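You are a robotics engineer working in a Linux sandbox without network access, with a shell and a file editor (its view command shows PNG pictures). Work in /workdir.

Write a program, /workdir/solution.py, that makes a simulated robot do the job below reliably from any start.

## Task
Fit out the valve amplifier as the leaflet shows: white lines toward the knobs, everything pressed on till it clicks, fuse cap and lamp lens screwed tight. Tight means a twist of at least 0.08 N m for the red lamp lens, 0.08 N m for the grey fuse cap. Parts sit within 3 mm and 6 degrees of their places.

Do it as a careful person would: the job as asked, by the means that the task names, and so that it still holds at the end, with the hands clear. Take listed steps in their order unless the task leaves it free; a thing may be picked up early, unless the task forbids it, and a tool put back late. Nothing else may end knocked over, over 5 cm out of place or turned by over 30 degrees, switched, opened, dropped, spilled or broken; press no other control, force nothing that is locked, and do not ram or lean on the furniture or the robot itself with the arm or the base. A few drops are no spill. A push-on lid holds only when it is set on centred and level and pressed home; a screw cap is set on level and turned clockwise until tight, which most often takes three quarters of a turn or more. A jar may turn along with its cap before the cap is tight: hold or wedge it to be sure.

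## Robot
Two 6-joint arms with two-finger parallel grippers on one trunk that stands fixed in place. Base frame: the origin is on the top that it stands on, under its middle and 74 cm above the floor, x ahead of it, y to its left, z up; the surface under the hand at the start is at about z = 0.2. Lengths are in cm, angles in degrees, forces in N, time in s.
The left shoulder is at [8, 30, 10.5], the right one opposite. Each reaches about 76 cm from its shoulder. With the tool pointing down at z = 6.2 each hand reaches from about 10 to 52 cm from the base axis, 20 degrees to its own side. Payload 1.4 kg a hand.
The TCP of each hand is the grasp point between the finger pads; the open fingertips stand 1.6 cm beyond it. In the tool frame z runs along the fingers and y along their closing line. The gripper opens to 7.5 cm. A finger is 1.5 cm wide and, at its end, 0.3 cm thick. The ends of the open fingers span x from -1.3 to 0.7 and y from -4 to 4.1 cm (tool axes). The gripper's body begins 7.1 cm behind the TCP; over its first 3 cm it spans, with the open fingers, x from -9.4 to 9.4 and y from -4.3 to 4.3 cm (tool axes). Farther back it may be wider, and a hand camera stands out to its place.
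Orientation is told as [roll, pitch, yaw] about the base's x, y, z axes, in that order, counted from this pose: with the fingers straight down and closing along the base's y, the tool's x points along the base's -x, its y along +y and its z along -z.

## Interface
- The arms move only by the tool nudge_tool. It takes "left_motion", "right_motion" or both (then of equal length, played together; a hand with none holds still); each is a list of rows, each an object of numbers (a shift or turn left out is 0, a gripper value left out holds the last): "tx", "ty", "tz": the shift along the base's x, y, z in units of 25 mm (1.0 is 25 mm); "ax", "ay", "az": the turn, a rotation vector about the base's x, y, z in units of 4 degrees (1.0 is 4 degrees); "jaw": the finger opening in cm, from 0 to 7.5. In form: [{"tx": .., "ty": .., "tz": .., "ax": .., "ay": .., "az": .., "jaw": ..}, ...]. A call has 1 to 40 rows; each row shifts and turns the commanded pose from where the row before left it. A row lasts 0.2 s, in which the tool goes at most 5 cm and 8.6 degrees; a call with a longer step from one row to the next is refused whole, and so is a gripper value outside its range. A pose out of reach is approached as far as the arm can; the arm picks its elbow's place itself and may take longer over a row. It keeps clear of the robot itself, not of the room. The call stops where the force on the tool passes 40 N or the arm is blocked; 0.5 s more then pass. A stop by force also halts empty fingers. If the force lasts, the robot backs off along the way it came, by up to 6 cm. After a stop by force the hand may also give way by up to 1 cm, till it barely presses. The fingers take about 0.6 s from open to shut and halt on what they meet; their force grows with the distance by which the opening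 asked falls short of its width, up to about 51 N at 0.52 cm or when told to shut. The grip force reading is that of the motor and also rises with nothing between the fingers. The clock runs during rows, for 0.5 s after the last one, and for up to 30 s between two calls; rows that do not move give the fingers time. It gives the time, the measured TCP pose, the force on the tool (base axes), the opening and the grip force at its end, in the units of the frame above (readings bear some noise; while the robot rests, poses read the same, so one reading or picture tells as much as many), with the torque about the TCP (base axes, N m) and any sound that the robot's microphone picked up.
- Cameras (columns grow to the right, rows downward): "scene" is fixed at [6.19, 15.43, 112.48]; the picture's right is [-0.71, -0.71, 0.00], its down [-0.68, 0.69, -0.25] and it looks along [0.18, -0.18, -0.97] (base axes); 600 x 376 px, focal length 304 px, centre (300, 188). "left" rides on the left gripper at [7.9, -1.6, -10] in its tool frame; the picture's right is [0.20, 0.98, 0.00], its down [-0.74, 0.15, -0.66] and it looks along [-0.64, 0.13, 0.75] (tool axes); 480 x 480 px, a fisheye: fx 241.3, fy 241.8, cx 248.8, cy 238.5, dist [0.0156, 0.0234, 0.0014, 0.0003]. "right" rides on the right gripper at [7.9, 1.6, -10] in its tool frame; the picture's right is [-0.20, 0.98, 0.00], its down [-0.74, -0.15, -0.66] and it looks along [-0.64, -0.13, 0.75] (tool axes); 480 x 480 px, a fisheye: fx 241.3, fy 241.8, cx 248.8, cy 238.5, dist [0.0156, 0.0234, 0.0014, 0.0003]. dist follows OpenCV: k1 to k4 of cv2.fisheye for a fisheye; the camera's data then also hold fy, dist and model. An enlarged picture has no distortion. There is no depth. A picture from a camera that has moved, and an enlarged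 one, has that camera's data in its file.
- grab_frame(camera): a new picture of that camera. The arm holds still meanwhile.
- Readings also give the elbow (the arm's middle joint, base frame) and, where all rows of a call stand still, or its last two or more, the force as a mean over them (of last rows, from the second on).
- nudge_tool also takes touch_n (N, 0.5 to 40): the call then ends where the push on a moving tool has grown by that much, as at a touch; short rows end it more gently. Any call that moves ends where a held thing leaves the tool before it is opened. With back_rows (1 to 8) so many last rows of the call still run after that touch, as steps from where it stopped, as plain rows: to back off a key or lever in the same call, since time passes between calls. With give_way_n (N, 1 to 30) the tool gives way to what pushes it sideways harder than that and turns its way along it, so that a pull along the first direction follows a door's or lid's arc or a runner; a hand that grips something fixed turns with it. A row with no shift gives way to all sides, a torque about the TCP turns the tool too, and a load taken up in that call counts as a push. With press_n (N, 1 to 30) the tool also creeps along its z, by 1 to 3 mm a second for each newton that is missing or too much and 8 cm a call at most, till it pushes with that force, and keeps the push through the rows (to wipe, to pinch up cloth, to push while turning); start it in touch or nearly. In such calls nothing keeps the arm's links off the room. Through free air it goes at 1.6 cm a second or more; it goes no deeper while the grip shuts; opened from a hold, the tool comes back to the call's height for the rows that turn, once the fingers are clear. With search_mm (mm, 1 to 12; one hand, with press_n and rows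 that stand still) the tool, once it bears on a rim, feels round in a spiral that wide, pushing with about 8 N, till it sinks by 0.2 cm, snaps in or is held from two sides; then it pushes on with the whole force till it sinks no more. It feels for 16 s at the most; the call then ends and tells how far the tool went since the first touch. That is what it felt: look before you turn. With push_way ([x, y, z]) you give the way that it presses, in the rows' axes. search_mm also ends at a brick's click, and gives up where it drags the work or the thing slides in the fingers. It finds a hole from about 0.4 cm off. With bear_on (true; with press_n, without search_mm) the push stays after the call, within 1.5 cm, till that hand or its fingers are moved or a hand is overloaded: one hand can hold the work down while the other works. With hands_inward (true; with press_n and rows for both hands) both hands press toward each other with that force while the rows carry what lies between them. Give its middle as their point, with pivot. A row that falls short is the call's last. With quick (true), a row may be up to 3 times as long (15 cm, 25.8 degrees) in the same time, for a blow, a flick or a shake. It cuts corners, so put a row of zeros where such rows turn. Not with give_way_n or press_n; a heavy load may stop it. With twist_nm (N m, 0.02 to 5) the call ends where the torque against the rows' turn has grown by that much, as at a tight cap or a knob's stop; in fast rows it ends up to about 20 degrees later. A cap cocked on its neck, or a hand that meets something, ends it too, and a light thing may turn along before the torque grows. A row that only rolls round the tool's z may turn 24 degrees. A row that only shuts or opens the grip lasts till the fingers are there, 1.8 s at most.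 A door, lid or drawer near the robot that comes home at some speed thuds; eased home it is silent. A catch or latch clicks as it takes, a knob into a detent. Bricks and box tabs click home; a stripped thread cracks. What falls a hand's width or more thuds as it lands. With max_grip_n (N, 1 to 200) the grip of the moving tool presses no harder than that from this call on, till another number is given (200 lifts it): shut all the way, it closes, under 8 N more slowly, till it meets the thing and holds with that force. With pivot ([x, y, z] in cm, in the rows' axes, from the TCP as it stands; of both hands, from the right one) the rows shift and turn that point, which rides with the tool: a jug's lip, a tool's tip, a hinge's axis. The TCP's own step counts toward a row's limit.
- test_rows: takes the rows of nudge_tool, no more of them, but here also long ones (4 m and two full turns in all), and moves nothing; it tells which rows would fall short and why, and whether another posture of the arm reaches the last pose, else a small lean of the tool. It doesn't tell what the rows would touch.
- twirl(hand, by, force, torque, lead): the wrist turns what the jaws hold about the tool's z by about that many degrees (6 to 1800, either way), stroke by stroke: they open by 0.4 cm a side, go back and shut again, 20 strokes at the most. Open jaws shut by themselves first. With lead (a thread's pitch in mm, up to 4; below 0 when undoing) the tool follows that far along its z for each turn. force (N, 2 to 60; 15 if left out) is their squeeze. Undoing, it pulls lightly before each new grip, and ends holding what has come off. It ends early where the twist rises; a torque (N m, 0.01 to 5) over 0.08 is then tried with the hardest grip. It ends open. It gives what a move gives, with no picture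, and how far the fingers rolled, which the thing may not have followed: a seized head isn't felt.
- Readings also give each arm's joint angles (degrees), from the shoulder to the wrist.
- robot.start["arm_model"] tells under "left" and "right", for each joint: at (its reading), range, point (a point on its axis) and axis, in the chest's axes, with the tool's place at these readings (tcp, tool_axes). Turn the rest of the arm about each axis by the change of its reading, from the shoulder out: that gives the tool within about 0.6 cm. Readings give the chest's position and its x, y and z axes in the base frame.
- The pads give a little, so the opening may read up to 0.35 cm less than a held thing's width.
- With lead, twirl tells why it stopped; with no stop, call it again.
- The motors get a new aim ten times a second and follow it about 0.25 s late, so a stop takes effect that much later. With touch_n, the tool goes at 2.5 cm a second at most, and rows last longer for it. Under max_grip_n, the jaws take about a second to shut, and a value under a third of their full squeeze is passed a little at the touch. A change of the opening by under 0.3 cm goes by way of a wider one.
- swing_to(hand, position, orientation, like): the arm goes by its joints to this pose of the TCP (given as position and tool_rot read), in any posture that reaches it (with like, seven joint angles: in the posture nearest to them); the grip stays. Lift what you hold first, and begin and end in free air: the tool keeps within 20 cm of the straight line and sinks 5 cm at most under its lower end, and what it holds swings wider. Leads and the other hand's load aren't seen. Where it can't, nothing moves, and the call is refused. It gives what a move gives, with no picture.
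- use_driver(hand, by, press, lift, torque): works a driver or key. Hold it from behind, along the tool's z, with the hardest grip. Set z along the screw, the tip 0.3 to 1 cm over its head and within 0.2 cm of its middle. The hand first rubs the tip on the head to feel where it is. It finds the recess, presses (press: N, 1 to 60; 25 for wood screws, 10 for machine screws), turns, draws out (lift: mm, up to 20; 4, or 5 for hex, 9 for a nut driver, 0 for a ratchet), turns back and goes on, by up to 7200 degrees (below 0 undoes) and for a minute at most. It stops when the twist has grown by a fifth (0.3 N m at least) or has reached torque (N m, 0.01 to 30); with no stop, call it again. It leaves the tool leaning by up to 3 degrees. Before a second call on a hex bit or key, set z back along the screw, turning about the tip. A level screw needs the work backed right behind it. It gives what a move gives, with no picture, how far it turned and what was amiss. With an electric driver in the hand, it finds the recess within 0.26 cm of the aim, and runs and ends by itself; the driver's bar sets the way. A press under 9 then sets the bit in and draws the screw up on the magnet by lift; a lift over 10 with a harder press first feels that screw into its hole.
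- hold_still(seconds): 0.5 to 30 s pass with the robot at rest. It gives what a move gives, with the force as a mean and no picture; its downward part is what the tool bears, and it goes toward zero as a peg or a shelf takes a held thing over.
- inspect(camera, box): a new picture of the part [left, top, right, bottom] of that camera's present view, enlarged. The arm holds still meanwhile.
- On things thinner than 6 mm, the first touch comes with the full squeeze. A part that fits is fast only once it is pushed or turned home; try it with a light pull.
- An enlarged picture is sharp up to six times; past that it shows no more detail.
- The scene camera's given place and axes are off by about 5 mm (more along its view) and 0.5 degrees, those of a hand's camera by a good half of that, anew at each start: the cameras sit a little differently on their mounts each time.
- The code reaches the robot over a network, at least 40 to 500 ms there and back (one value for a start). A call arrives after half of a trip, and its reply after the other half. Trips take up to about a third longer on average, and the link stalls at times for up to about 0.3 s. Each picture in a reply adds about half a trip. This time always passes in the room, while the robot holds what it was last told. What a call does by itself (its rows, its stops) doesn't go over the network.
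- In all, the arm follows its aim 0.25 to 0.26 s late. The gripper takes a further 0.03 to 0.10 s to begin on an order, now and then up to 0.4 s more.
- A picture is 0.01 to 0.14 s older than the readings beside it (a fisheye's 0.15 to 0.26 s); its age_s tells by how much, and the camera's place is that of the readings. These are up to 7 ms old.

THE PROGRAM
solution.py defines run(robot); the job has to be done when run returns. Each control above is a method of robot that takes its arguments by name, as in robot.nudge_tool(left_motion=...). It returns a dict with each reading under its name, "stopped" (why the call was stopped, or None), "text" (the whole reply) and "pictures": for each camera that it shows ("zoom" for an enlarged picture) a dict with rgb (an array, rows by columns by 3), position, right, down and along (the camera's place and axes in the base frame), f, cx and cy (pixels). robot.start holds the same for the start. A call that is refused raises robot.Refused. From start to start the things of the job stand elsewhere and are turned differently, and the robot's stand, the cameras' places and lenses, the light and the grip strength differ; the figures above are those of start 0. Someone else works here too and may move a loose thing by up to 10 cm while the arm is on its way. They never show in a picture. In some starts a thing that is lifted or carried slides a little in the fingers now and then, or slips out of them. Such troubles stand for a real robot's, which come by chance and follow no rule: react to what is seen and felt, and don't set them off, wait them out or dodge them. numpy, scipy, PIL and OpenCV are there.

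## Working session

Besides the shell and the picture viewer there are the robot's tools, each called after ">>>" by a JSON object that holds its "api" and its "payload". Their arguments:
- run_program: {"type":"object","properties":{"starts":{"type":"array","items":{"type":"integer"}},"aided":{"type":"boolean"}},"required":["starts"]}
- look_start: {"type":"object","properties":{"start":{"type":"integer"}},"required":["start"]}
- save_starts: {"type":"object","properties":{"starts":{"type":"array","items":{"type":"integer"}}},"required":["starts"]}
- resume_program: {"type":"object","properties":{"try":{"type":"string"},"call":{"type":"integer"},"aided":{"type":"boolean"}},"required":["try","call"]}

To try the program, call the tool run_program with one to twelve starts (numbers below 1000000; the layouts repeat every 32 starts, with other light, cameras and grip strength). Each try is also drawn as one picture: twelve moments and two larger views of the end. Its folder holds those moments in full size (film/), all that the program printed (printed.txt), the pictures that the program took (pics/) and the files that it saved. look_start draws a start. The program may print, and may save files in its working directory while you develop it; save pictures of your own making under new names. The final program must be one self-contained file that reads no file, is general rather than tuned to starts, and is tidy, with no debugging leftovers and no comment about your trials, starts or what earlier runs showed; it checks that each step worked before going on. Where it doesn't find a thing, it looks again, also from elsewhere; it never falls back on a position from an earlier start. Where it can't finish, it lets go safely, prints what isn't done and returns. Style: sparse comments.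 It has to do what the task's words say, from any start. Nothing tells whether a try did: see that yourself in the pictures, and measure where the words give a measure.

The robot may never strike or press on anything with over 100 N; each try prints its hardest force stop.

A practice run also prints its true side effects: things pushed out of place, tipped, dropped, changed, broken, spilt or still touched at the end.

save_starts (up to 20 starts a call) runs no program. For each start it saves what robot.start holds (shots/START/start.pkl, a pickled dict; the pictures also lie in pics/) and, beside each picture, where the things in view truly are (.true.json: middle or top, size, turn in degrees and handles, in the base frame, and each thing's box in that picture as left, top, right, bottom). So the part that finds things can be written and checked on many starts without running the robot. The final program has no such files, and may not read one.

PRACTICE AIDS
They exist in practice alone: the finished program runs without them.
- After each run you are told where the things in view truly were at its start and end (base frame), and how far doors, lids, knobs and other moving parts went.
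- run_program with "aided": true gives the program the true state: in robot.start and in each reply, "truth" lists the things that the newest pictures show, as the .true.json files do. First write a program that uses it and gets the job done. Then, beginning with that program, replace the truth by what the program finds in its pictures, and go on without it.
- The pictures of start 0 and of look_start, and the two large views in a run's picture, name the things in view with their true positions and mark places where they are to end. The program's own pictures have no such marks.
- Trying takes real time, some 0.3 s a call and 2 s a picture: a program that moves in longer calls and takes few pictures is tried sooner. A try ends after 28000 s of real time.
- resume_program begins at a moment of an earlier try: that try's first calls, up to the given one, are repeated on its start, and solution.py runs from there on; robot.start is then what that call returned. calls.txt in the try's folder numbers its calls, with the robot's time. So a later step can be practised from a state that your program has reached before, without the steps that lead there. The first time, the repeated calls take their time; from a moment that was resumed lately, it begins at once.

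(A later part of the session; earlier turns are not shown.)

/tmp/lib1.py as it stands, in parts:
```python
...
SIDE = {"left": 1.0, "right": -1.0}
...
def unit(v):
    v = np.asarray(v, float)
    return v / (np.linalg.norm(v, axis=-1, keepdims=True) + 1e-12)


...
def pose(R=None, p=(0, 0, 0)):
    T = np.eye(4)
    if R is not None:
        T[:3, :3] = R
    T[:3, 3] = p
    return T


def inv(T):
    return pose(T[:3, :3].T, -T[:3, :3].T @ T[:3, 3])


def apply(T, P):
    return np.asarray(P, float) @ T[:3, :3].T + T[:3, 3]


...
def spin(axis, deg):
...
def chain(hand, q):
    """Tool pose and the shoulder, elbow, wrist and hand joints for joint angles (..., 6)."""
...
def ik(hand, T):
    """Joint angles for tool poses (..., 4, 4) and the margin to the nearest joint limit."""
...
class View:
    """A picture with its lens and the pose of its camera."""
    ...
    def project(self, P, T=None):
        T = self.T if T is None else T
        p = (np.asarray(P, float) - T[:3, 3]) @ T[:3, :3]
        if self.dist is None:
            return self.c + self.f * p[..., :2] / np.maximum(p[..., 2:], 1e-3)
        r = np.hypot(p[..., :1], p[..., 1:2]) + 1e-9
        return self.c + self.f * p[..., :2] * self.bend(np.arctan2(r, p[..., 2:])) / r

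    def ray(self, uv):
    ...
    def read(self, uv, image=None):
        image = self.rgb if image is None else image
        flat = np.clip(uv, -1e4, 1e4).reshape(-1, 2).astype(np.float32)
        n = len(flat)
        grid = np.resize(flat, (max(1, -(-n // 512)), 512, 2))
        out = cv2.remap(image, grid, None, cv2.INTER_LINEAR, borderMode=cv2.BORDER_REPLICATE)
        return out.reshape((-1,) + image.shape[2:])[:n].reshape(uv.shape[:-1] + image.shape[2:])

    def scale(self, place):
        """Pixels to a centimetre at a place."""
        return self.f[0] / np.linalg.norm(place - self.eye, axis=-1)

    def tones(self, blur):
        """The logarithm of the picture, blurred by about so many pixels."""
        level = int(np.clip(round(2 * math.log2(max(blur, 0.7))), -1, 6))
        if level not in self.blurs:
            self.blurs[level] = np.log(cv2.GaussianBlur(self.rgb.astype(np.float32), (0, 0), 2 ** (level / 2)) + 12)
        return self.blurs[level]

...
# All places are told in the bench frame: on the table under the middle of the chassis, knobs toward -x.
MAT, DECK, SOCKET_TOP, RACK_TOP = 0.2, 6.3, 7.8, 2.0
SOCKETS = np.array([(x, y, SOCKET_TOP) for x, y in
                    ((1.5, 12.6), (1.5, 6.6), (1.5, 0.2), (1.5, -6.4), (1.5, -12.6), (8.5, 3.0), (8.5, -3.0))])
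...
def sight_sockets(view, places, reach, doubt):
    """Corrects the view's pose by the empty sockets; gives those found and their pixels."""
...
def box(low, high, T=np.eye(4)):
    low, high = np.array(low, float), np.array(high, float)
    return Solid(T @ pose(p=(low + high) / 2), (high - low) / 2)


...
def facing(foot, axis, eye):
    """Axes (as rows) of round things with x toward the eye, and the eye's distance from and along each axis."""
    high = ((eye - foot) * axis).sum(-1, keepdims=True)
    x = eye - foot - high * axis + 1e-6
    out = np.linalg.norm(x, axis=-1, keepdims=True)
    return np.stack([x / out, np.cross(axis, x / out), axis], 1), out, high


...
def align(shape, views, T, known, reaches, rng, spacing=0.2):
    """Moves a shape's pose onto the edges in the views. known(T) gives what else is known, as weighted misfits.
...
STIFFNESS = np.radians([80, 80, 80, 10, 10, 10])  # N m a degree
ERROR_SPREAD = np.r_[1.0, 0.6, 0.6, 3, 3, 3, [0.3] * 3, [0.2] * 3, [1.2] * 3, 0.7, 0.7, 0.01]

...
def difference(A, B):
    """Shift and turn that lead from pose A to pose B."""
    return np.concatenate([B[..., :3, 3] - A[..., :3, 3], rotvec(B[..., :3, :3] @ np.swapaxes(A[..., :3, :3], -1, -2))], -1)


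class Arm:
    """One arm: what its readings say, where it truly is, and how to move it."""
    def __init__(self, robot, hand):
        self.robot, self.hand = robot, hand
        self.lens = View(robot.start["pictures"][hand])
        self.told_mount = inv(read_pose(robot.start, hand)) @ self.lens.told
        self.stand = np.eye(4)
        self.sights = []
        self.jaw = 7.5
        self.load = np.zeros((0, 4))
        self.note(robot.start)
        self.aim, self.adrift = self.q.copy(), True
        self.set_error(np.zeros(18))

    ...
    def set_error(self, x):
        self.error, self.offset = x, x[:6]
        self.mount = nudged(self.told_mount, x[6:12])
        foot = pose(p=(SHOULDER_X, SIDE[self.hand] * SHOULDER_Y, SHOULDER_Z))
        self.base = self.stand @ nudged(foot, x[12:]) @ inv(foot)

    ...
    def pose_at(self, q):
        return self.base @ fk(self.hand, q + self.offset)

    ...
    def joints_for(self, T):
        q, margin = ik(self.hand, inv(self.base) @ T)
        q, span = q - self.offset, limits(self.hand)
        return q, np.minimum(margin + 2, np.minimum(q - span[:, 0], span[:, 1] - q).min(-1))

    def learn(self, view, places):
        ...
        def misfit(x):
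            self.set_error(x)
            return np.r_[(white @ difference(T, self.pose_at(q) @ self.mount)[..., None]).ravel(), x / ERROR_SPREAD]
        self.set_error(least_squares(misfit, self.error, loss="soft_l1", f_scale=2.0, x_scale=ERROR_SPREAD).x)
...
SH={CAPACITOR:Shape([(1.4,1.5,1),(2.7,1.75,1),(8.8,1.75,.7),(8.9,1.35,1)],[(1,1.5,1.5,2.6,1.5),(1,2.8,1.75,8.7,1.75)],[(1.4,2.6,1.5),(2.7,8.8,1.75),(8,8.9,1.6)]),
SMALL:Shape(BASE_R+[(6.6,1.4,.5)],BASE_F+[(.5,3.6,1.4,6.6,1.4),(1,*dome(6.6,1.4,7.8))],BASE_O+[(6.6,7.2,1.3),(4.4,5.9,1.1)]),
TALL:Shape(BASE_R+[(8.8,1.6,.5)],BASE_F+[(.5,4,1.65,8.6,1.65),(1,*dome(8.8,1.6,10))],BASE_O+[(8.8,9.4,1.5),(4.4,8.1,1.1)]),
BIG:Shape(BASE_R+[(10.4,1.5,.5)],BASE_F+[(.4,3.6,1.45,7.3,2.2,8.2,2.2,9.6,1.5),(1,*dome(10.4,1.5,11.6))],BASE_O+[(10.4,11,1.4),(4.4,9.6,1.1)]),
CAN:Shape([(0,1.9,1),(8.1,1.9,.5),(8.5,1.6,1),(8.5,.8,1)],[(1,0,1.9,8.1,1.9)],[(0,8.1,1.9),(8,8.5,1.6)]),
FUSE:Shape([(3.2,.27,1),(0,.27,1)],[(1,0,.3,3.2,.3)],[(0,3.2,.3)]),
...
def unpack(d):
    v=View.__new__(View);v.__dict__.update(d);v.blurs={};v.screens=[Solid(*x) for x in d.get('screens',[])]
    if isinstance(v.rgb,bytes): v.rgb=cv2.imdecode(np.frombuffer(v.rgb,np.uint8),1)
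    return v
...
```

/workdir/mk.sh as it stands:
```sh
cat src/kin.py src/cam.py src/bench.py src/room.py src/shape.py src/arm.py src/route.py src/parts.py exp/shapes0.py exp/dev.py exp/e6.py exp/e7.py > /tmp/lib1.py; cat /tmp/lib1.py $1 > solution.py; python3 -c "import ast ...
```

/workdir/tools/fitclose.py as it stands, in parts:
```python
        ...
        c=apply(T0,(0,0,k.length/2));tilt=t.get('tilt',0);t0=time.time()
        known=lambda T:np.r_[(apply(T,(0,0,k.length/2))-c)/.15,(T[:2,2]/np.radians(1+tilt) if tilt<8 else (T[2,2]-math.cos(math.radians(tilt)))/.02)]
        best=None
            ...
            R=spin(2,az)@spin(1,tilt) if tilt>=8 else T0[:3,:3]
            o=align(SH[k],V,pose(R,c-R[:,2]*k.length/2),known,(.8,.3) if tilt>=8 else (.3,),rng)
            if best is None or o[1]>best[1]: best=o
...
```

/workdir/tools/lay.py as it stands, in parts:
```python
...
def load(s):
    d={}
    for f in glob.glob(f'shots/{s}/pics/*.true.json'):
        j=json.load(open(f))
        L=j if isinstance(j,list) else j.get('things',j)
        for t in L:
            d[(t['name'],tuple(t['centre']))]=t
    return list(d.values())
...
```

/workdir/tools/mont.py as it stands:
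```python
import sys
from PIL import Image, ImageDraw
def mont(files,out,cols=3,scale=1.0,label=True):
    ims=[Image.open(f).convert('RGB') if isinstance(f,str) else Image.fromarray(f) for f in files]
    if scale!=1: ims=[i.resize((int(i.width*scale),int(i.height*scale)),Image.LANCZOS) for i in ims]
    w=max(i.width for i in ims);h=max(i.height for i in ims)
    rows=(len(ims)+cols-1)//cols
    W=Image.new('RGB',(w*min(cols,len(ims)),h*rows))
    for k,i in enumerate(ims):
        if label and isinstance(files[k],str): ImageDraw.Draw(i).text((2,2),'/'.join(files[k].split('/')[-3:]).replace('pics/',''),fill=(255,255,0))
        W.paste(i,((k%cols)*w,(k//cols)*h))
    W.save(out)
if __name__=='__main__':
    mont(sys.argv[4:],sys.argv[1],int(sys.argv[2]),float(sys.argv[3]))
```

View /tmp/c17.png

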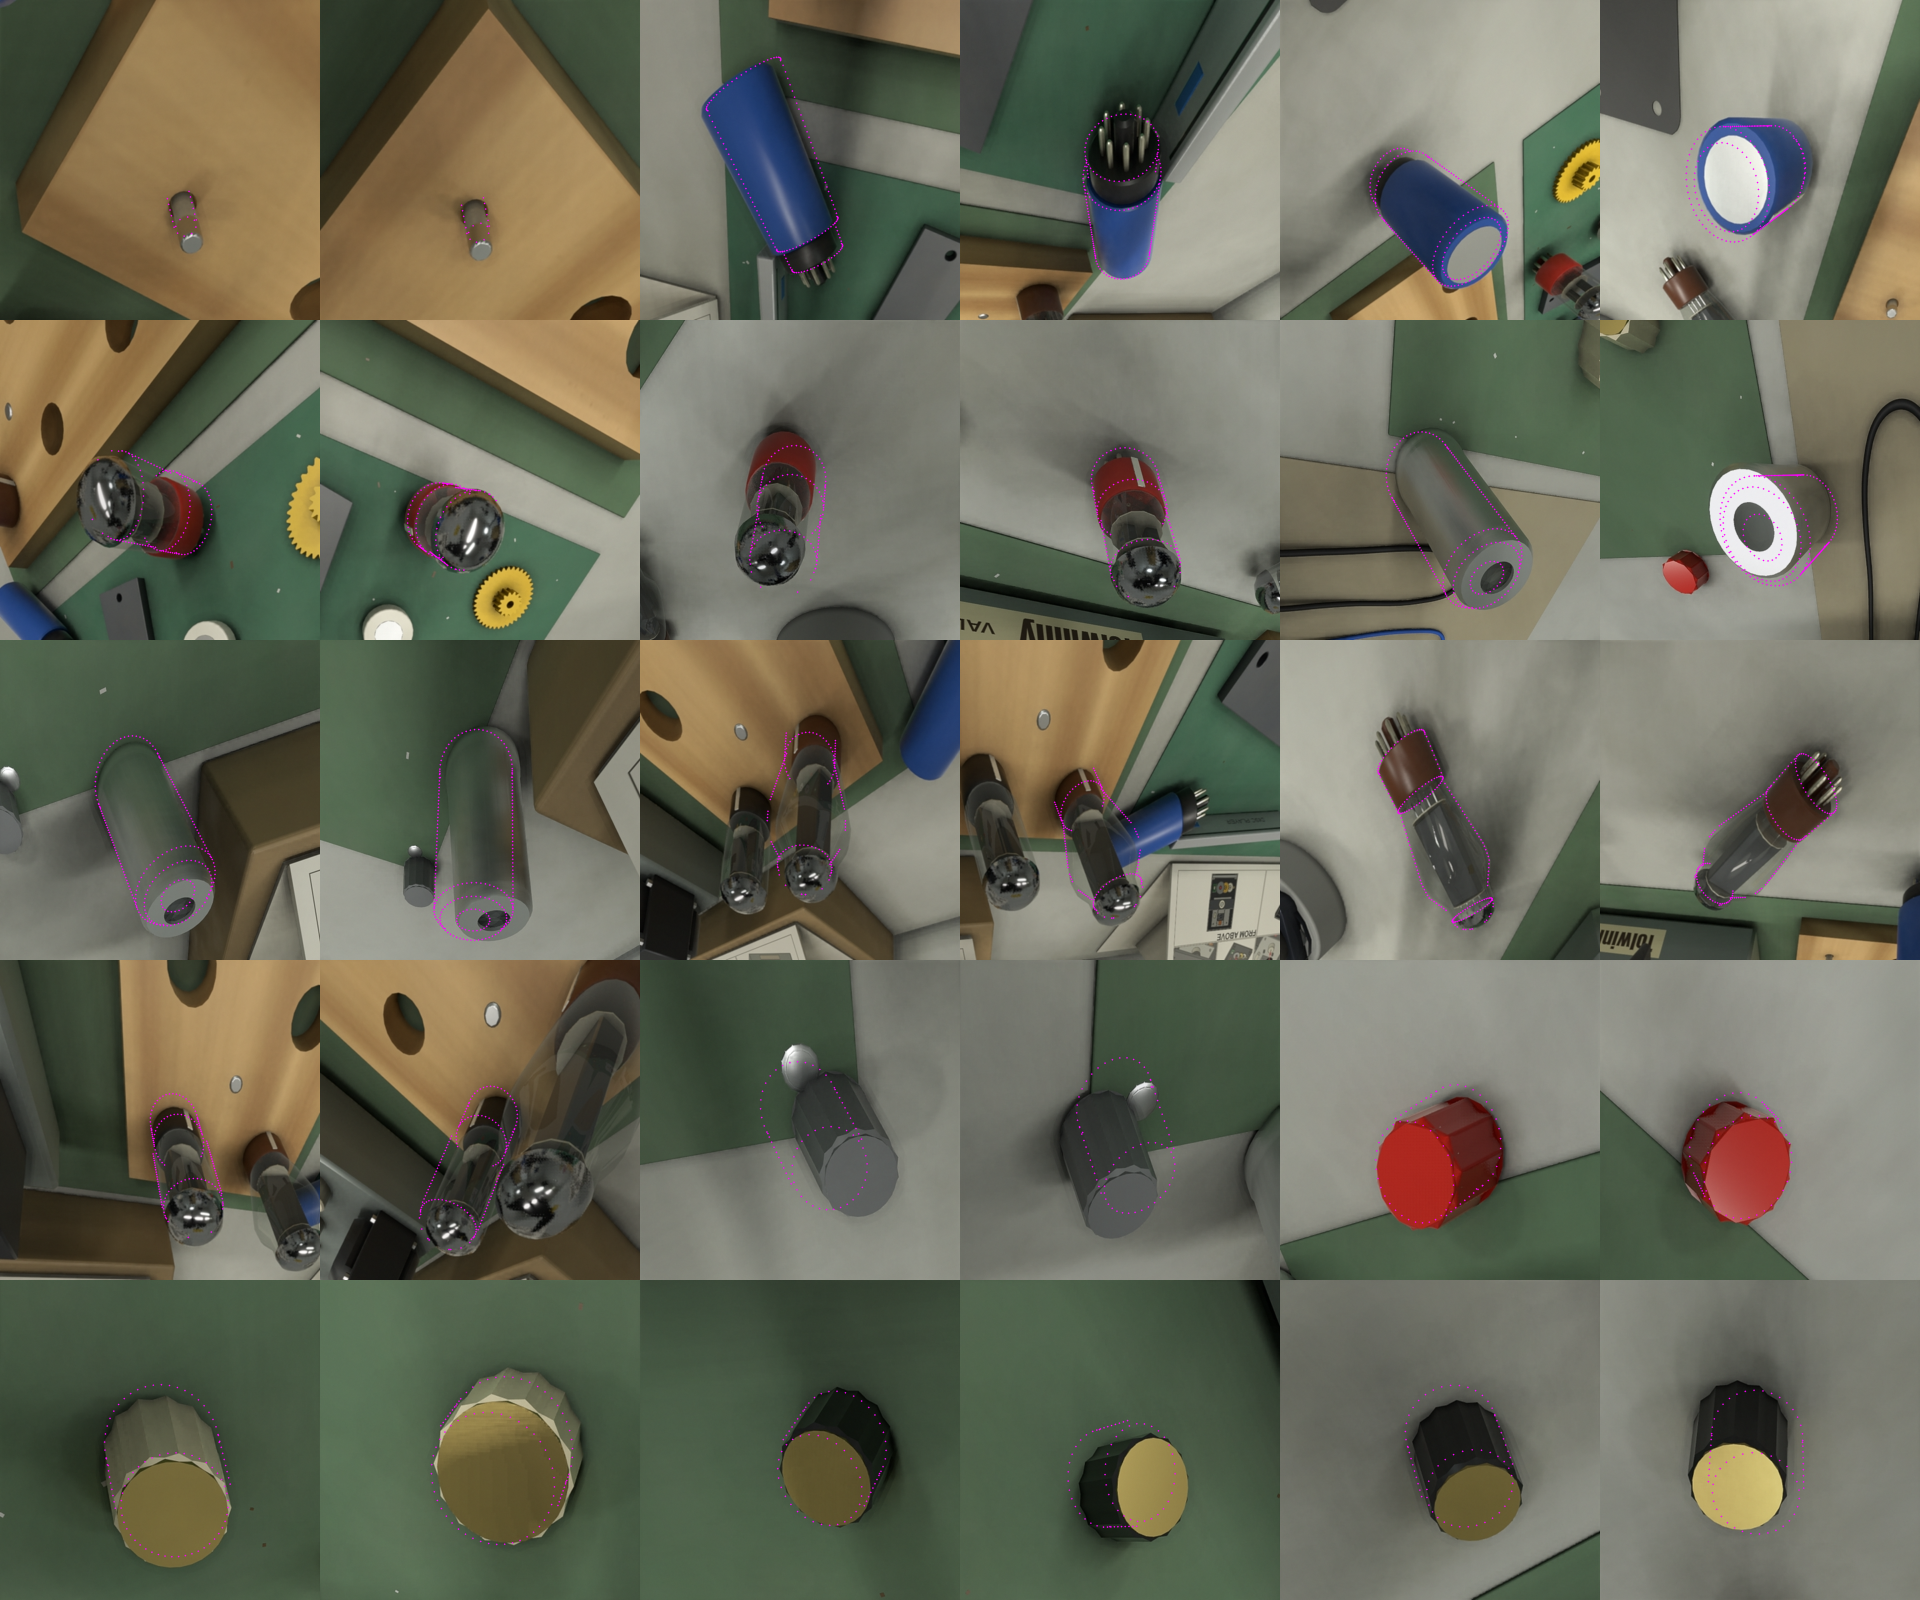

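```bash
cd /workdir; sed -i 's|-c)/.15,|-c)/.7,|; s|(.8,.3) if tilt>=8 else (.3,)|(1.5,.8,.3)|' tools/fitclose.py; python3 tools/fitclose.py | head -32; grep -v "go \|station" runs/015_start17/log.txt | head -30
```

```text
17 fuse 0 0.61 [0.32 0.11 0.37] 0.2 0.06s
17 blue capacitor 90 0.40 [0.71 0.32 0.12] 89.5 0.57s
17 blue capacitor 0 0.49 [ 0.72  0.14 -0.01] 0.2 0.08s
17 small red valve 0 0.54 [0.53 0.24 0.19] 1.4 0.07s
17 small red valve 0 0.43 [0.68 0.21 0.05] 0.9 0.07s
17 screening can 0 0.38 [0.55 0.06 0.26] 0.4 0.10s
17 screening can 3 0.53 [ 0.7  -0.06 -0.09] 3.6 0.08s
17 big brown valve 0 0.54 [0.61 0.07 0.23] 0.5 0.07s
17 big brown valve 84 0.46 [0.34 0.18 0.08] 84.0 0.69s
17 tall black valve 0 0.55 [0.61 0.29 0.33] 0.6 0.06s
17 grey fuse cap 0 0.48 [ 0.86 -0.21 -0.11] 1.3 0.05s
17 red lamp lens 5 0.41 [0.49 0.03 0.09] 5.5 0.06s
17 big cream knob 0 0.30 [ 0.54 -0.16  0.2 ] 1.5 0.06s
17 small black knob 0 0.42 [ 0.69 -0.17  0.17] 1.2 0.05s
17 small black knob 0 0.41 [ 0.56  0.15 -0.  ] 0.5 0.06s
1 blue capacitor 66 0.73 [0.75 0.39 0.07] 66.7 0.57s
1 blue capacitor 90 0.63 [0.8  0.34 0.14] 90.5 0.65s
1 small red valve 63 0.54 [0.71 0.35 0.18] 62.7 0.55s
1 small red valve 0 0.55 [0.61 0.03 0.29] 0.8 0.06s
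1 screening can 0 0.37 [0.61 0.11 0.32] 0.4 0.08s
1 screening can 0 0.42 [ 0.71 -0.14  0.34] 0.8 0.08s
1 big brown valve 84 0.56 [0.77 0.39 0.04] 83.4 0.63s
1 big brown valve 0 0.50 [0.63 0.14 0.11] 0.3 0.06s
1 tall black valve 90 0.57 [0.55 0.56 0.33] 90.2 0.58s
1 grey fuse cap 0 0.44 [ 0.78 -0.02  0.25] 0.6 0.06s
1 red lamp lens 0 0.40 [ 0.56 -0.01  0.2 ] 0.6 0.07s
1 big cream knob 0 0.37 [ 0.65 -0.13  0.3 ] 1.9 0.06s
1 small black knob 0 0.48 [ 0.59 -0.    0.23] 1.1 0.06s
1 small black knob 0 0.48 [ 0.78 -0.08  0.13] 0.8 0.06s
1 fuse 0 0.58 [0.55 0.16 0.28] 0.6 0.05s
20 fuse 0 0.60 [0.7  0.17 0.12] 0.3 0.06s
20 blue capacitor 0 0.45 [0.7  0.18 0.19] 0.4 0.15s
[5 10s p1] guess [33.38 -7.92  0.  ] [0. 0. 0.]
[6 10s p2] scene [-0.   -0.    0.69  0.1  -0.2   0.   -0.66 -0.38  0.02] 7 0.010034072616047348 chassis [34.03 -7.54  0.  ] [0.   0.   0.02]
[12 10s p8] cal cands 141
[15 16s p9]  sight 6 miss [-0.05  0.18  0.37] [-0.42 -0.88 -2.18] lag [ 0.46  1.06  0.85 -1.5   0.58 -0.68]
[18 20s p10]  sight 6 miss [-0.44  0.28 -0.15] [0.27 0.03 0.03] lag [-0.42  1.36 -1.61  1.27  0.89  0.94]
[21 24s p11]  sight 6 miss [-0.04 -0.26 -0.05] [-0.14 -0.44 -0.03] lag [ 0.19 -1.49  0.93 -0.76 -1.02  0.51]
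[24 26s p12]  sight 7 miss [0.02 0.02 0.15] [ 0.28 -0.17 -0.07] lag [-1.37 -0.54  1.21  0.94  1.44  1.65]
[27 29s p13]  sight 7 miss [ 0.07 -0.08 -0.09] [ 0.    0.03 -0.02] lag [ 0.09 -0.73  1.55 -1.95 -0.95 -0.27]
[30 36s p14]  sight 6 miss [ 0.05 -0.01 -0.01] [-0.16  0.02 -0.1 ] lag [-0.68 -0.14  0.8  -0.1   1.26 -0.07]
[33 39s p15]  sight 6 miss [ 0.07 -0.06 -0.04] [-0.12  0.19 -0.1 ] lag [-0.06  1.95 -2.86  2.31  1.07  1.52]
[36 43s p16]  sight 6 miss [-0.02  0.05 -0.08] [-0.    0.2   0.08] lag [ 0.    0.79 -1.79  1.44 -0.88 -0.79]
[36 43s p16] error [ 0.23  0.52 -0.65 -0.07 -1.73 -1.52 -0.33  0.4  -0.13  0.18 -0.12 -0.03 -0.61  0.18 -0.45 -0.07 -0.59  0.  ]
[49 63s p20] cal cands 129
[61 77s p24]  sight 7 miss [ 0.21  2.83 -0.87] [ 5.2  -0.36 -0.28] lag [-0.58  1.67 -2.52  2.38  1.18  1.32]
[64 81s p25]  sight 7 miss [ 0.34 -0.22  0.46] [-0.37  0.71  0.11] lag [-0.16  1.17 -0.31  0.72 -1.09 -0.66]
[67 87s p26]  sight 7 miss [ 0.13 -0.02 -0.02] [-0.01  1.02 -0.13] lag [-0.39 -1.65  0.36 -1.05  0.98 -0.66]
[70 90s p27]  sight 7 miss [0.04 0.03 0.25] [-0.01  0.17  0.15] lag [-1.21 -0.11 -0.15 -0.69  1.09  1.4 ]
[73 93s p28]  sight 6 miss [-0.1   0.   -0.08] [-0.08  0.25  0.  ] lag [ 0.36 -0.75  0.81 -1.38  1.1  -0.44]
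[73 93s p28] error [-0.55  0.84 -0.17  3.55  0.92 -0.38  0.03  0.24 -0.06 -0.02 -0.4  -0.02  0.97  0.25 -0.06  0.55 -0.66 -0.  ]
[83 107s p31] 15 parts
```

```bash
cd /workdir; cat > tools/bundle.py <<'E'
import sys,glob,json;sys.path[:0]=['/tmp','tools']
from lib1 import *
rng=np.random.default_rng(0)
def loadpic(f):
    d=json.load(open(f[:-4]+'.json'));d['rgb']=cv2.imread(f)[...,::-1].copy();return View(d)
FITS=pickle.load(open('/tmp/fits.pkl','rb'));KN={k.name:k for k in SH}
A=[]
for s in (17,1,20):
    D=pickle.load(open(f'runs/015_start{s}/data.pkl','rb'))
    for h in SIDE:
        a=Arm.__new__(Arm);a.__dict__.update(D['arms'][h]);obs=[];po=[]
        for f in sorted(glob.glob(f'runs/015_start{s}/pics/*_{h}.png'))[1:]:
            v=loadpic(f);q=ik(h,v.told@inv(a.told_mount))[0]
            m=[x for x in a.sights if abs(x[0]-q).max()<1]
            if m: q=m[0][0]
            v.T=a.pose_at(q)@a.mount;o=sight_sockets(v,SOCKETS,1,(1,2))
            if o: obs+=[(q,int(np.argmin(abs(SOCKETS-p).sum(1))),v.ray(uv)@v.T[:3,:3],f) for p,uv in zip(*o)]
        for c in D['close']:
            if c[2] is None: continue
            F=[x for x in FITS if x[3]==c[2]][0];k=KN[F[0]];v=unpack(c[4]);T0=F[1]
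            v.screens=[box((-12.7,20,0),(12.7,32.4,2.15))]
            T,sc,_=align(SH[k],[v],T0,lambda T:difference(T0,T)/[.3,.3,.3,1,1,1],(.4,.2,.1,.05),rng)
            if sc>.4: po.append((a.joints_for(v.T@inv(a.mount))[0],np.array(c[2]['centre'])-[35,D['yc'],0],unit(apply(inv(v.T)@T,(0,0,k.length/2)))))
        a.stand=pose(p=(-35,-D['yc'],0));A.append((a,obs,po));print(s,h,len(obs),len(po))
def res(x,show=False):
    S=x[:21].reshape(7,3);r=[(S[:,2]-S[:,2].mean())/ZS]
    for i,(a,obs,po) in enumerate(A):
        e=x[21+18*i:39+18*i];a.set_error(e);r.append(e/ERROR_SPREAD)
        for L,P,sg in ((obs,S[[o[1] for o in obs]],.003),(po,np.array([o[1] for o in po]),.003)):
            T=a.pose_at(np.array([o[0] for o in L]))@a.mount
            d=unit(np.einsum('nji,nj->ni',T[:,:3,:3],P-T[:,:3,3]))-np.array([o[2] for o in L]);r.append(d.ravel()/sg)
            if L is obs:
                ids=np.unique([o[3] for o in L],return_inverse=True)[1];m=np.array([d[ids==j].mean(0) for j in range(ids.max()+1)])[ids];r.append((d-m).ravel()/.0005)
                if show: print('rel %.4f'%(d-m).std(),end=' ')
            if show: print('%.4f'%d.std(),end=' ')
        if show: print(e)
    return np.concatenate(r)
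np.set_printoptions(precision=3)
for ZS in (1,.001):
    x=least_squares(res,np.r_[SOCKETS.ravel(),np.zeros(108)],loss='soft_l1').x
    print(x[:21].reshape(7,3).T);np.set_printoptions(precision=2);res(x,True);np.set_printoptions(precision=3)
pickle.dump(x,open('/tmp/bundle.pkl','wb'))
E
python3 tools/bundle.py; grep -i -h "chassis\|rack" runs/015_start17/printed.txt runs/003_start0/printed.txt | head -5 | cut -c1-300
```

```text
17 left 54 30
17 right 50 30
1 left 52 30
1 right 354 30
20 left 51 30
20 right 53 30
[[  0.683   0.706   0.721   0.727   0.743   7.732   7.744]
 [ 12.712   6.659   0.202  -6.452 -12.687   3.038  -3.011]
 [  8.362   8.352   8.353   8.371   8.38    8.552   8.556]]
rel 0.0010 0.0029 0.3444 [-0.39  0.61 -0.38  3.99  1.04 -0.68  0.01  0.28 -0.45  0.11 -0.34 -0.02  1.13  0.   -0.93 -0.21 -1.84 -0.  ]
rel 0.0005 0.0016 0.2848 [ 0.52  0.6   0.15 -0.8  -1.83 -1.45 -0.28  0.47 -0.37  0.21 -0.15 -0.02 -0.4   0.11 -0.54  0.44 -2.05  0.  ]
rel 0.0008 0.0031 0.3970 [ 0.71 -0.05 -1.92 -2.64 -2.5   0.83  0.24  0.06 -0.41  0.04 -0.1  -0.01 -2.19  0.18 -1.29 -0.08 -0.86  0.  ]
rel 0.0007 0.0021 0.3221 [ 0.98  1.35 -0.09  0.41 -2.43  1.97 -0.33  0.06 -0.57  0.09  0.05 -0.02  0.03  0.25 -0.56  0.41 -2.76  0.  ]
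rel 0.0006 0.0018 0.3182 [ 0.11  0.77  0.53 -2.   -0.3   0.36  0.   -0.25 -0.5   0.41 -0.17  0.02 -0.87  0.18 -0.3  -0.48 -2.32  0.  ]
rel 0.0006 0.0019 0.3102 [-0.46  0.51 -0.42 -1.31  0.95  0.13 -0.36 -0.1  -0.45  0.1   0.44  0.01 -1.03  0.06 -0.76  0.41 -1.86 -0.  ]
[[  0.779   0.792   0.802   0.816   0.835   7.833   7.843]
 [ 12.721   6.669   0.221  -6.424 -12.658   3.055  -2.99 ]
 [  8.145   8.144   8.143   8.145   8.145   8.145   8.145]]
rel 0.0010 0.0028 0.3466 [-0.36  0.47 -0.5   4.13  0.93 -0.59  0.01  0.27 -0.48  0.08 -0.35 -0.02  1.31 -0.   -0.54  0.07 -0.6  -0.  ]
rel 0.0005 0.0015 0.2869 [ 0.55  0.51  0.14 -0.78 -1.81 -1.57 -0.28  0.43 -0.36  0.16 -0.17 -0.02 -0.24  0.1  -0.12  0.31 -0.81  0.  ]
rel 0.0007 0.0028 0.4000 [ 0.68 -0.17 -1.8  -2.65 -2.65  1.07  0.23  0.11 -0.4   0.06 -0.11 -0.02 -1.94  0.24 -0.6   0.27  0.32  0.  ]
rel 0.0007 0.0020 0.3250 [ 0.97  1.23 -0.14  0.5  -2.38  1.9  -0.36  0.05 -0.54  0.07  0.05 -0.01  0.17  0.26 -0.05  0.32 -1.28  0.  ]
rel 0.0006 0.0018 0.3215 [ 0.11  0.73  0.44 -1.88 -0.32  0.39 -0.   -0.26 -0.52  0.39 -0.17  0.02 -0.68  0.18  0.07 -0.41 -1.06  0.  ]
rel 0.0005 0.0016 0.3125 [-0.42  0.3  -0.2  -1.5   1.08 -0.05 -0.34 -0.15 -0.4   0.08  0.41  0.01 -0.84 -0.02 -0.1   0.08 -0.49 -0.  ]
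```

```bash
cd /workdir; sed -i 's/if c\[2\] is None: continue/if c[2] is None or c[3]!=h: continue/' tools/bundle.py; python3 tools/bundle.py
```

```text
17 left 54 14
17 right 50 16
1 left 52 14
1 right 354 16
20 left 51 16
20 right 53 14
[[  0.805   0.807   0.808   0.812   0.826   7.795   7.795]
 [ 12.572   6.567   0.167  -6.429 -12.625   2.967  -3.032]
 [  7.688   7.683   7.678   7.676   7.668   7.685   7.681]]
rel 0.0006 0.0022 0.0048 [-0.45  1.12 -0.49  4.02  0.8  -0.38 -0.02  0.26 -0.19 -0.06 -0.34 -0.02  1.35  0.12 -0.55  0.26 -1.07 -0.  ]
rel 0.0003 0.0012 0.0039 [ 0.44  0.55 -0.69  0.03 -1.74 -1.68 -0.33  0.38 -0.13  0.21 -0.17 -0.02 -0.22  0.09 -0.61 -0.04 -0.61  0.  ]
rel 0.0005 0.0024 0.0040 [ 0.59  0.67 -1.45 -3.19 -2.84  1.44  0.21  0.12  0.01 -0.07 -0.07 -0.02 -1.95  0.53 -0.4   0.4  -0.33  0.  ]
rel 0.0006 0.0018 0.0036 [ 0.94  1.08 -0.56  0.95 -2.23  1.74 -0.35 -0.01 -0.35  0.07 -0.11 -0.01  0.21  0.2  -0.58  0.   -1.17  0.  ]
rel 0.0003 0.0009 0.0026 [ 0.08  1.14 -0.18 -1.35 -0.44  0.56 -0.06 -0.21 -0.32  0.4  -0.18  0.01 -0.64  0.17 -0.2  -0.05 -1.18  0.  ]
rel 0.0004 0.0013 0.0027 [-0.41  0.37 -0.56 -1.1   1.22 -0.34 -0.34 -0.19 -0.17  0.16  0.28  0.01 -0.75 -0.15 -0.49 -0.25 -0.56 -0.  ]
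[[  0.807   0.809   0.809   0.815   0.826   7.798   7.797]
 [ 12.572   6.567   0.166  -6.43  -12.624   2.967  -3.032]
 [  7.676   7.676   7.676   7.676   7.676   7.676   7.676]]
rel 0.0006 0.0022 0.0048 [-0.45  1.09 -0.49  4.02  0.79 -0.37 -0.02  0.27 -0.19 -0.06 -0.34 -0.02  1.36  0.12 -0.56  0.25 -1.03 -0.  ]
rel 0.0003 0.0012 0.0039 [ 0.44  0.55 -0.7   0.03 -1.74 -1.67 -0.33  0.38 -0.14  0.22 -0.17 -0.02 -0.22  0.1  -0.59 -0.06 -0.59  0.  ]
rel 0.0005 0.0024 0.0040 [ 0.59  0.66 -1.44 -3.2  -2.84  1.45  0.21  0.13  0.01 -0.07 -0.07 -0.02 -1.94  0.54 -0.4   0.38 -0.3   0.  ]
rel 0.0006 0.0018 0.0036 [ 0.94  1.09 -0.56  0.95 -2.23  1.74 -0.35 -0.   -0.36  0.07 -0.11 -0.01  0.21  0.2  -0.56 -0.02 -1.14  0.  ]
rel 0.0003 0.0009 0.0026 [ 0.08  1.13 -0.18 -1.35 -0.44  0.57 -0.06 -0.21 -0.32  0.4  -0.18  0.01 -0.63  0.18 -0.2  -0.07 -1.14  0.  ]
rel 0.0004 0.0013 0.0027 [-0.41  0.37 -0.56 -1.1   1.22 -0.33 -0.34 -0.19 -0.17  0.16  0.28  0.01 -0.74 -0.14 -0.47 -0.29 -0.54 -0.  ]
```

```bash
cd /workdir; sed -i 's/0.2, 6.3, 7.8, 2.0/0.2, 6.2, 7.7, 2.0/; s/(1.5, /(0.8, /g; s/(8.5, /(7.8, /g' src/bench.py; python3 - <<'E'
s=open('tools/bundle.py').read()
s=s[:s.index('def res(')]+"pickle.dump([(a.__dict__,o,p) for a,o,p in A],open('/tmp/bobs.pkl','wb'))\n"
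open('tools/bundle0.py','w').write(s)
E
python3 tools/bundle0.py >/dev/null; sh mk.sh exp/r8.py; cat > tools/bundle2.py <<'E'
import sys;sys.path[:0]=['/tmp','tools']
from lib1 import *
import lib1
A=[]
for d,o,p in pickle.load(open('/tmp/bobs.pkl','rb')):
    a=Arm.__new__(Arm);a.__dict__.update(d);A.append((a,o[:54],p))
def P_at(a,q,g):
    lib1.UPPER,lib1.FORE,lib1.WRIST=26.39+g[7],25.23+g[8],7.39+g[9]
    T,J=chain(a.hand,q);u=spin(2,q[:,0])[...,0];v=spin(2,q[:,0])[...,1]
    com=T[:,:3,3]+T[:,:3,:3]@[-3,0,-11];x=np.einsum('nkj,nj->nk',np.concatenate([J,com[:,None]],1),u)
    t4=(x[:,4]-x[:,2]);t3=t4+2.2*(x[:,2]-x[:,1]);t2=t3+3.5*(x[:,1]-x[:,0])
    t5=((com-J[:,3])*v).sum(1)
    return a.pose_at(q+np.c_[0*t2,g[1]*t2/100+g[5],g[2]*t3/100+g[6],g[3]*t4/10,-g[4]*t5/10,0*t2])
def res(x,show=False):
    g=x[:10]*USE;S=SOCKETS+[0,0,g[0]];r=[x[:10]/3];sd=[]
    for i,(a,obs,po) in enumerate(A):
        e=x[10+18*i:28+18*i];a.set_error(e);r.append(e/ERROR_SPREAD)
        for L,P,sg in ((obs,S[[o[1] for o in obs]],.003),(po,np.array([o[1] for o in po]),.003)):
            T=P_at(a,np.array([o[0] for o in L]),g)@a.mount
            d=unit(np.einsum('nji,nj->ni',T[:,:3,:3],P-T[:,:3,3]))-np.array([o[2] for o in L]);r.append(d.ravel()/sg);sd.append(d.std())
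            if L is obs:
                ids=np.unique([o[3] for o in L],return_inverse=True)[1];m=np.array([d[ids==j].mean(0) for j in range(ids.max()+1)])[ids];r.append((d-m).ravel()/.0005)
        if show>1: print(e)
    if show: print('g',g,'sd',np.array(sd).reshape(-1,2).mean(0)*1e3,'mean',x[10:].reshape(6,18).mean(0))
    return np.concatenate(r)
for USE,sh in (([1,0,0,0,0,0,0,0,0,0],1),([1,0,0,0,0,1,1,1,1,1],1),([1,1,1,1,1,0,0,0,0,0],2),([1]*10,1)):
    f=least_squares(res,np.zeros(118),loss='soft_l1',x_scale=np.r_[np.ones(10),np.tile(ERROR_SPREAD,6)]);print(f.cost);res(f.x,sh)
E
python3 tools/bundle2.py
```

```text
504.91393868954486
g [-0.02  0.   -0.   -0.   -0.    0.    0.    0.    0.    0.  ] sd [1.53 3.55] mean [ 0.19  0.83 -0.69 -0.07 -0.88  0.22 -0.15  0.05 -0.21  0.1  -0.1  -0.01 -0.34  0.19 -0.51  0.02 -0.87  0.  ]
429.96134224947764
g [-0.09 -0.   -0.   -0.    0.    0.96 -0.61 -0.02 -0.12 -0.13] sd [1.42 3.12] mean [ 0.2   0.01 -0.08 -0.29 -0.89  0.21 -0.16  0.06 -0.2   0.11 -0.11 -0.01 -0.31  0.18 -0.53  0.03 -0.85  0.  ]
400.2259299560883
[-0.48  0.47 -0.2   3.84  0.81 -0.37 -0.    0.32 -0.1   0.05 -0.34 -0.02  1.42  0.1  -0.48  0.26 -1.02 -0.  ]
[ 0.48  0.15 -0.08 -0.49 -1.76 -1.78 -0.34  0.32 -0.04  0.08 -0.11 -0.02 -0.22  0.12 -0.36 -0.07 -0.83  0.  ]
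[ 0.65  0.04 -1.27 -3.29 -2.91  1.41  0.21  0.17  0.07  0.05 -0.   -0.02 -1.92  0.51 -0.41  0.39 -0.39  0.  ]
[ 0.94  0.68  0.12  0.35 -2.16  1.7  -0.38  0.   -0.23  0.03 -0.03 -0.01  0.18  0.19 -0.32 -0.07 -1.41  0.  ]
[ 0.12  0.55  0.18 -1.61 -0.48  0.53 -0.04 -0.19 -0.22  0.45 -0.16  0.01 -0.62  0.16 -0.1  -0.04 -1.23  0.  ]
[-0.42  0.04 -0.08 -1.52  1.23 -0.4  -0.32 -0.21 -0.06  0.14  0.28  0.02 -0.73 -0.11 -0.28 -0.24 -0.8  -0.  ]
g [-0.02  0.42  0.01  0.32  0.43 -0.    0.    0.    0.    0.  ] sd [1.39 3.05] mean [ 0.21  0.32 -0.22 -0.45 -0.88  0.18 -0.15  0.07 -0.1   0.14 -0.06 -0.01 -0.32  0.16 -0.33  0.04 -0.95  0.  ]
395.3621475772911
g [-0.04  0.3   0.26  0.2   0.52  0.58 -0.47  0.   -0.04 -0.1 ] sd [1.37 3.02] mean [ 0.21  0.01 -0.09 -0.36 -0.88  0.19 -0.15  0.07 -0.08  0.13 -0.04 -0.01 -0.31  0.17 -0.41  0.02 -0.98  0.  ]
```

```bash
cd /workdir; python3 - <<'E'
s=open('src/arm.py').read()
s=s.replace("ERROR_SPREAD = np.r_[1.0, 0.6, 0.6, 3, 3, 3, [0.3] * 3, [0.2] * 3, [1.2] * 3, 0.7, 0.7, 0.01]",
"""# An arm's errors: six joint offsets, then shift and turn of its camera, then of its foot.
ERROR_MEAN = np.r_[0, 0.8, -0.65, 0, 0, 0, 0, 0, -0.15, 0, 0, 0, 0, 0, -0.5, 0, -0.8, 0]
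ERROR_SPREAD = np.r_[0.9, 0.45, 0.5, 3, 3, 3, [0.3] * 3, [0.2] * 3, 1.3, 0.5, 0.4, 0.4, 0.5, 0.01]""")
s=s.replace("self.set_error(np.zeros(18))","self.set_error(ERROR_MEAN)").replace(".ravel(), x / ERROR_SPREAD]",".ravel(), (x - ERROR_MEAN) / ERROR_SPREAD]")
open('src/arm.py','w').write(s)
s=open('tools/bundle2.py').read()
s=s[:s.index('for USE,sh')]+"""
USE=[0]*10
f=least_squares(res,np.zeros(118),loss='soft_l1',x_scale=np.r_[np.ones(10),np.tile(ERROR_SPREAD,6)]);res(f.x,1)
for i,s in enumerate((17,1,20)):
    D=pickle.load(open(f'runs/015_start{s}/data.pkl','rb'))
    for c in D['survey']: c[1]['T']=pose(p=(-.7,0,-.1))@c[1]['T']
    for j,h in enumerate(SIDE):
        a=Arm.__new__(Arm);a.__dict__.update(D['arms'][h]);b=A[2*i+j][0]
        for c in D['close']:
            if c[3]==h: c[4]['Traw']=pose(p=(-.7,0,-.1))@c[4]['T'];c[4]['T']=b.pose_at(a.joints_for(c[4]['T']@inv(a.mount))[0])@b.mount
    pickle.dump(D,open(f'runs/015_start{s}/data2.pkl','wb'))
"""
open('tools/bundle3.py','w').write(s)
E
sh mk.sh exp/r8.py; python3 tools/bundle3.py; sed -i 's/data.pkl/data2.pkl/; s|-c)/.7,|-c)/.1,|; s|(1.5,.8,.3)|(.8,.3) if tilt>=8 else (.3,)|' tools/fitclose.py; python3 tools/fitclose.py | head -15
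cat > tools/maps.py <<'E'
import sys;sys.path[:0]=['/tmp','tools']
from lib1 import *
from mont import mont
rng=np.random.default_rng(0)
FITS=pickle.load(open('/tmp/fits.pkl','rb'));ims=[]
def maps(L,s0,s1,rmax,st):
    s,r=np.meshgrid(np.arange(s0,s1,st),np.arange(.1,rmax,st));F=np.zeros(s.shape);G=F.copy();n=0;m=F+1e-3
    for v,T,sh in L:
        R,out,high=[a[0] for a in facing(T[None,:3,3],T[None,:3,2],v.eye)];im=v.tones(.8);e=1/v.scale(T[:3,3])
        def rise(c,sn,nz):
            p=np.stack([r*c,r*sn,s],-1);P=T[:3,3]+p@R;N=unit(np.stack([c+0*r,sn+0*r,nz+0*r],-1))@R
            d=np.linalg.norm(v.read(v.project(P+e*N),im)-v.read(v.project(P-e*N),im),axis=-1);return d/(d+.25)
        for sg in (1,-1): F+=rise(r/out,sg*np.sqrt(1-np.minimum(r/out,1)**2),0);n+=1
        for a in np.radians([-50,-35,-20,-7,7,20,35,50,140,160,180,200,220]):
            c,sn=math.cos(a),math.sin(a);G+=rise(c,sn,-(c*(out-r*c)-sn*r*sn)/(high-s+1e-6));m+=1
    o=np.vstack([F/F.max(),(G-G.min())/(G.max()-G.min())]);o=cv2.applyColorMap((o*255).astype(np.uint8),cv2.COLORMAP_INFERNO)[...,::-1];o=cv2.resize(o,None,fx=2,fy=2).copy()
    for x in np.arange(math.ceil(s0),s1,1 if st>.02 else .5): u=int(2*(x-s0)/st+1);o[::6,u]=(0,255,255);cv2.putText(o,'%g'%x,(u,10),0,.35,(255,255,255))
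    for y in np.arange(.5,rmax-.05,.5):
        for b in (0,2*len(s)): o[b+int(2*(y-.1)/st+1),::6]=(0,255,255)
    return o
if __name__=='__main__':
  for k,sh in SH.items():
    L=[]
    for name,T0,V,t in FITS:
        if name==k.name:
            for v in map(unpack,V):
                T,sc,_=align(sh,[v],T0,lambda T:difference(T0,T)/[.1,.1,.1,.3,.3,.3],(.2,.1,.05),rng)
                d=T[:3,3]-T0[:3,3];u=unit(v.eye-T0[:3,3]);T[:3,3]-=u*(u@d)
                if sc>.3: L.append((v,T,sh))
    ims.append(maps(L,-.4,k.length+.4,k.radius+.3,.026 if k.length>4 else .013))
  mont(ims,'/tmp/a.png',2)
E
python3 tools/maps.py
```

```text
g [0. 0. 0. 0. 0. 0. 0. 0. 0. 0.] sd [1.53 3.57] mean [ 0.19  0.83 -0.66 -0.1  -0.88  0.22 -0.15  0.05 -0.21  0.1  -0.1  -0.01 -0.35  0.19 -0.48  0.02 -0.86  0.  ]
17 fuse 0 0.21 [-0.18  0.03  0.11] 0.4 0.03s
17 blue capacitor 90 0.43 [ 0.01 -0.09 -0.07] 89.8 0.38s
17 blue capacitor 0 0.44 [ 0.13  0.01 -0.12] 0.6 0.03s
17 small red valve 0 0.48 [ 0.01  0.07 -0.06] 0.9 0.03s
17 small red valve 0 0.43 [-0.02  0.12 -0.1 ] 0.3 0.03s
17 screening can 0 0.36 [-0.02  0.08  0.08] 0.2 0.05s
17 screening can 3 0.53 [ 0.09  0.   -0.13] 3.5 0.04s
17 big brown valve 0 0.53 [-0.07 -0.02  0.1 ] 0.2 0.03s
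17 big brown valve 84 0.55 [-0.16  0.07  0.01] 84.5 0.45s
17 tall black valve 0 0.55 [-0.02  0.2   0.1 ] 0.5 0.04s
17 grey fuse cap 0 0.41 [ 0.13 -0.09 -0.08] 0.2 0.03s
17 red lamp lens 5 0.40 [-0.08  0.01  0.02] 4.6 0.04s
17 big cream knob 0 0.30 [-0.02 -0.1   0.06] 0.6 0.04s
17 small black knob 0 0.38 [ 0.07 -0.14  0.05] 0.7 0.03s
17 small black knob 0 0.39 [-0.05  0.04 -0.1 ] 0.6 0.03s
```

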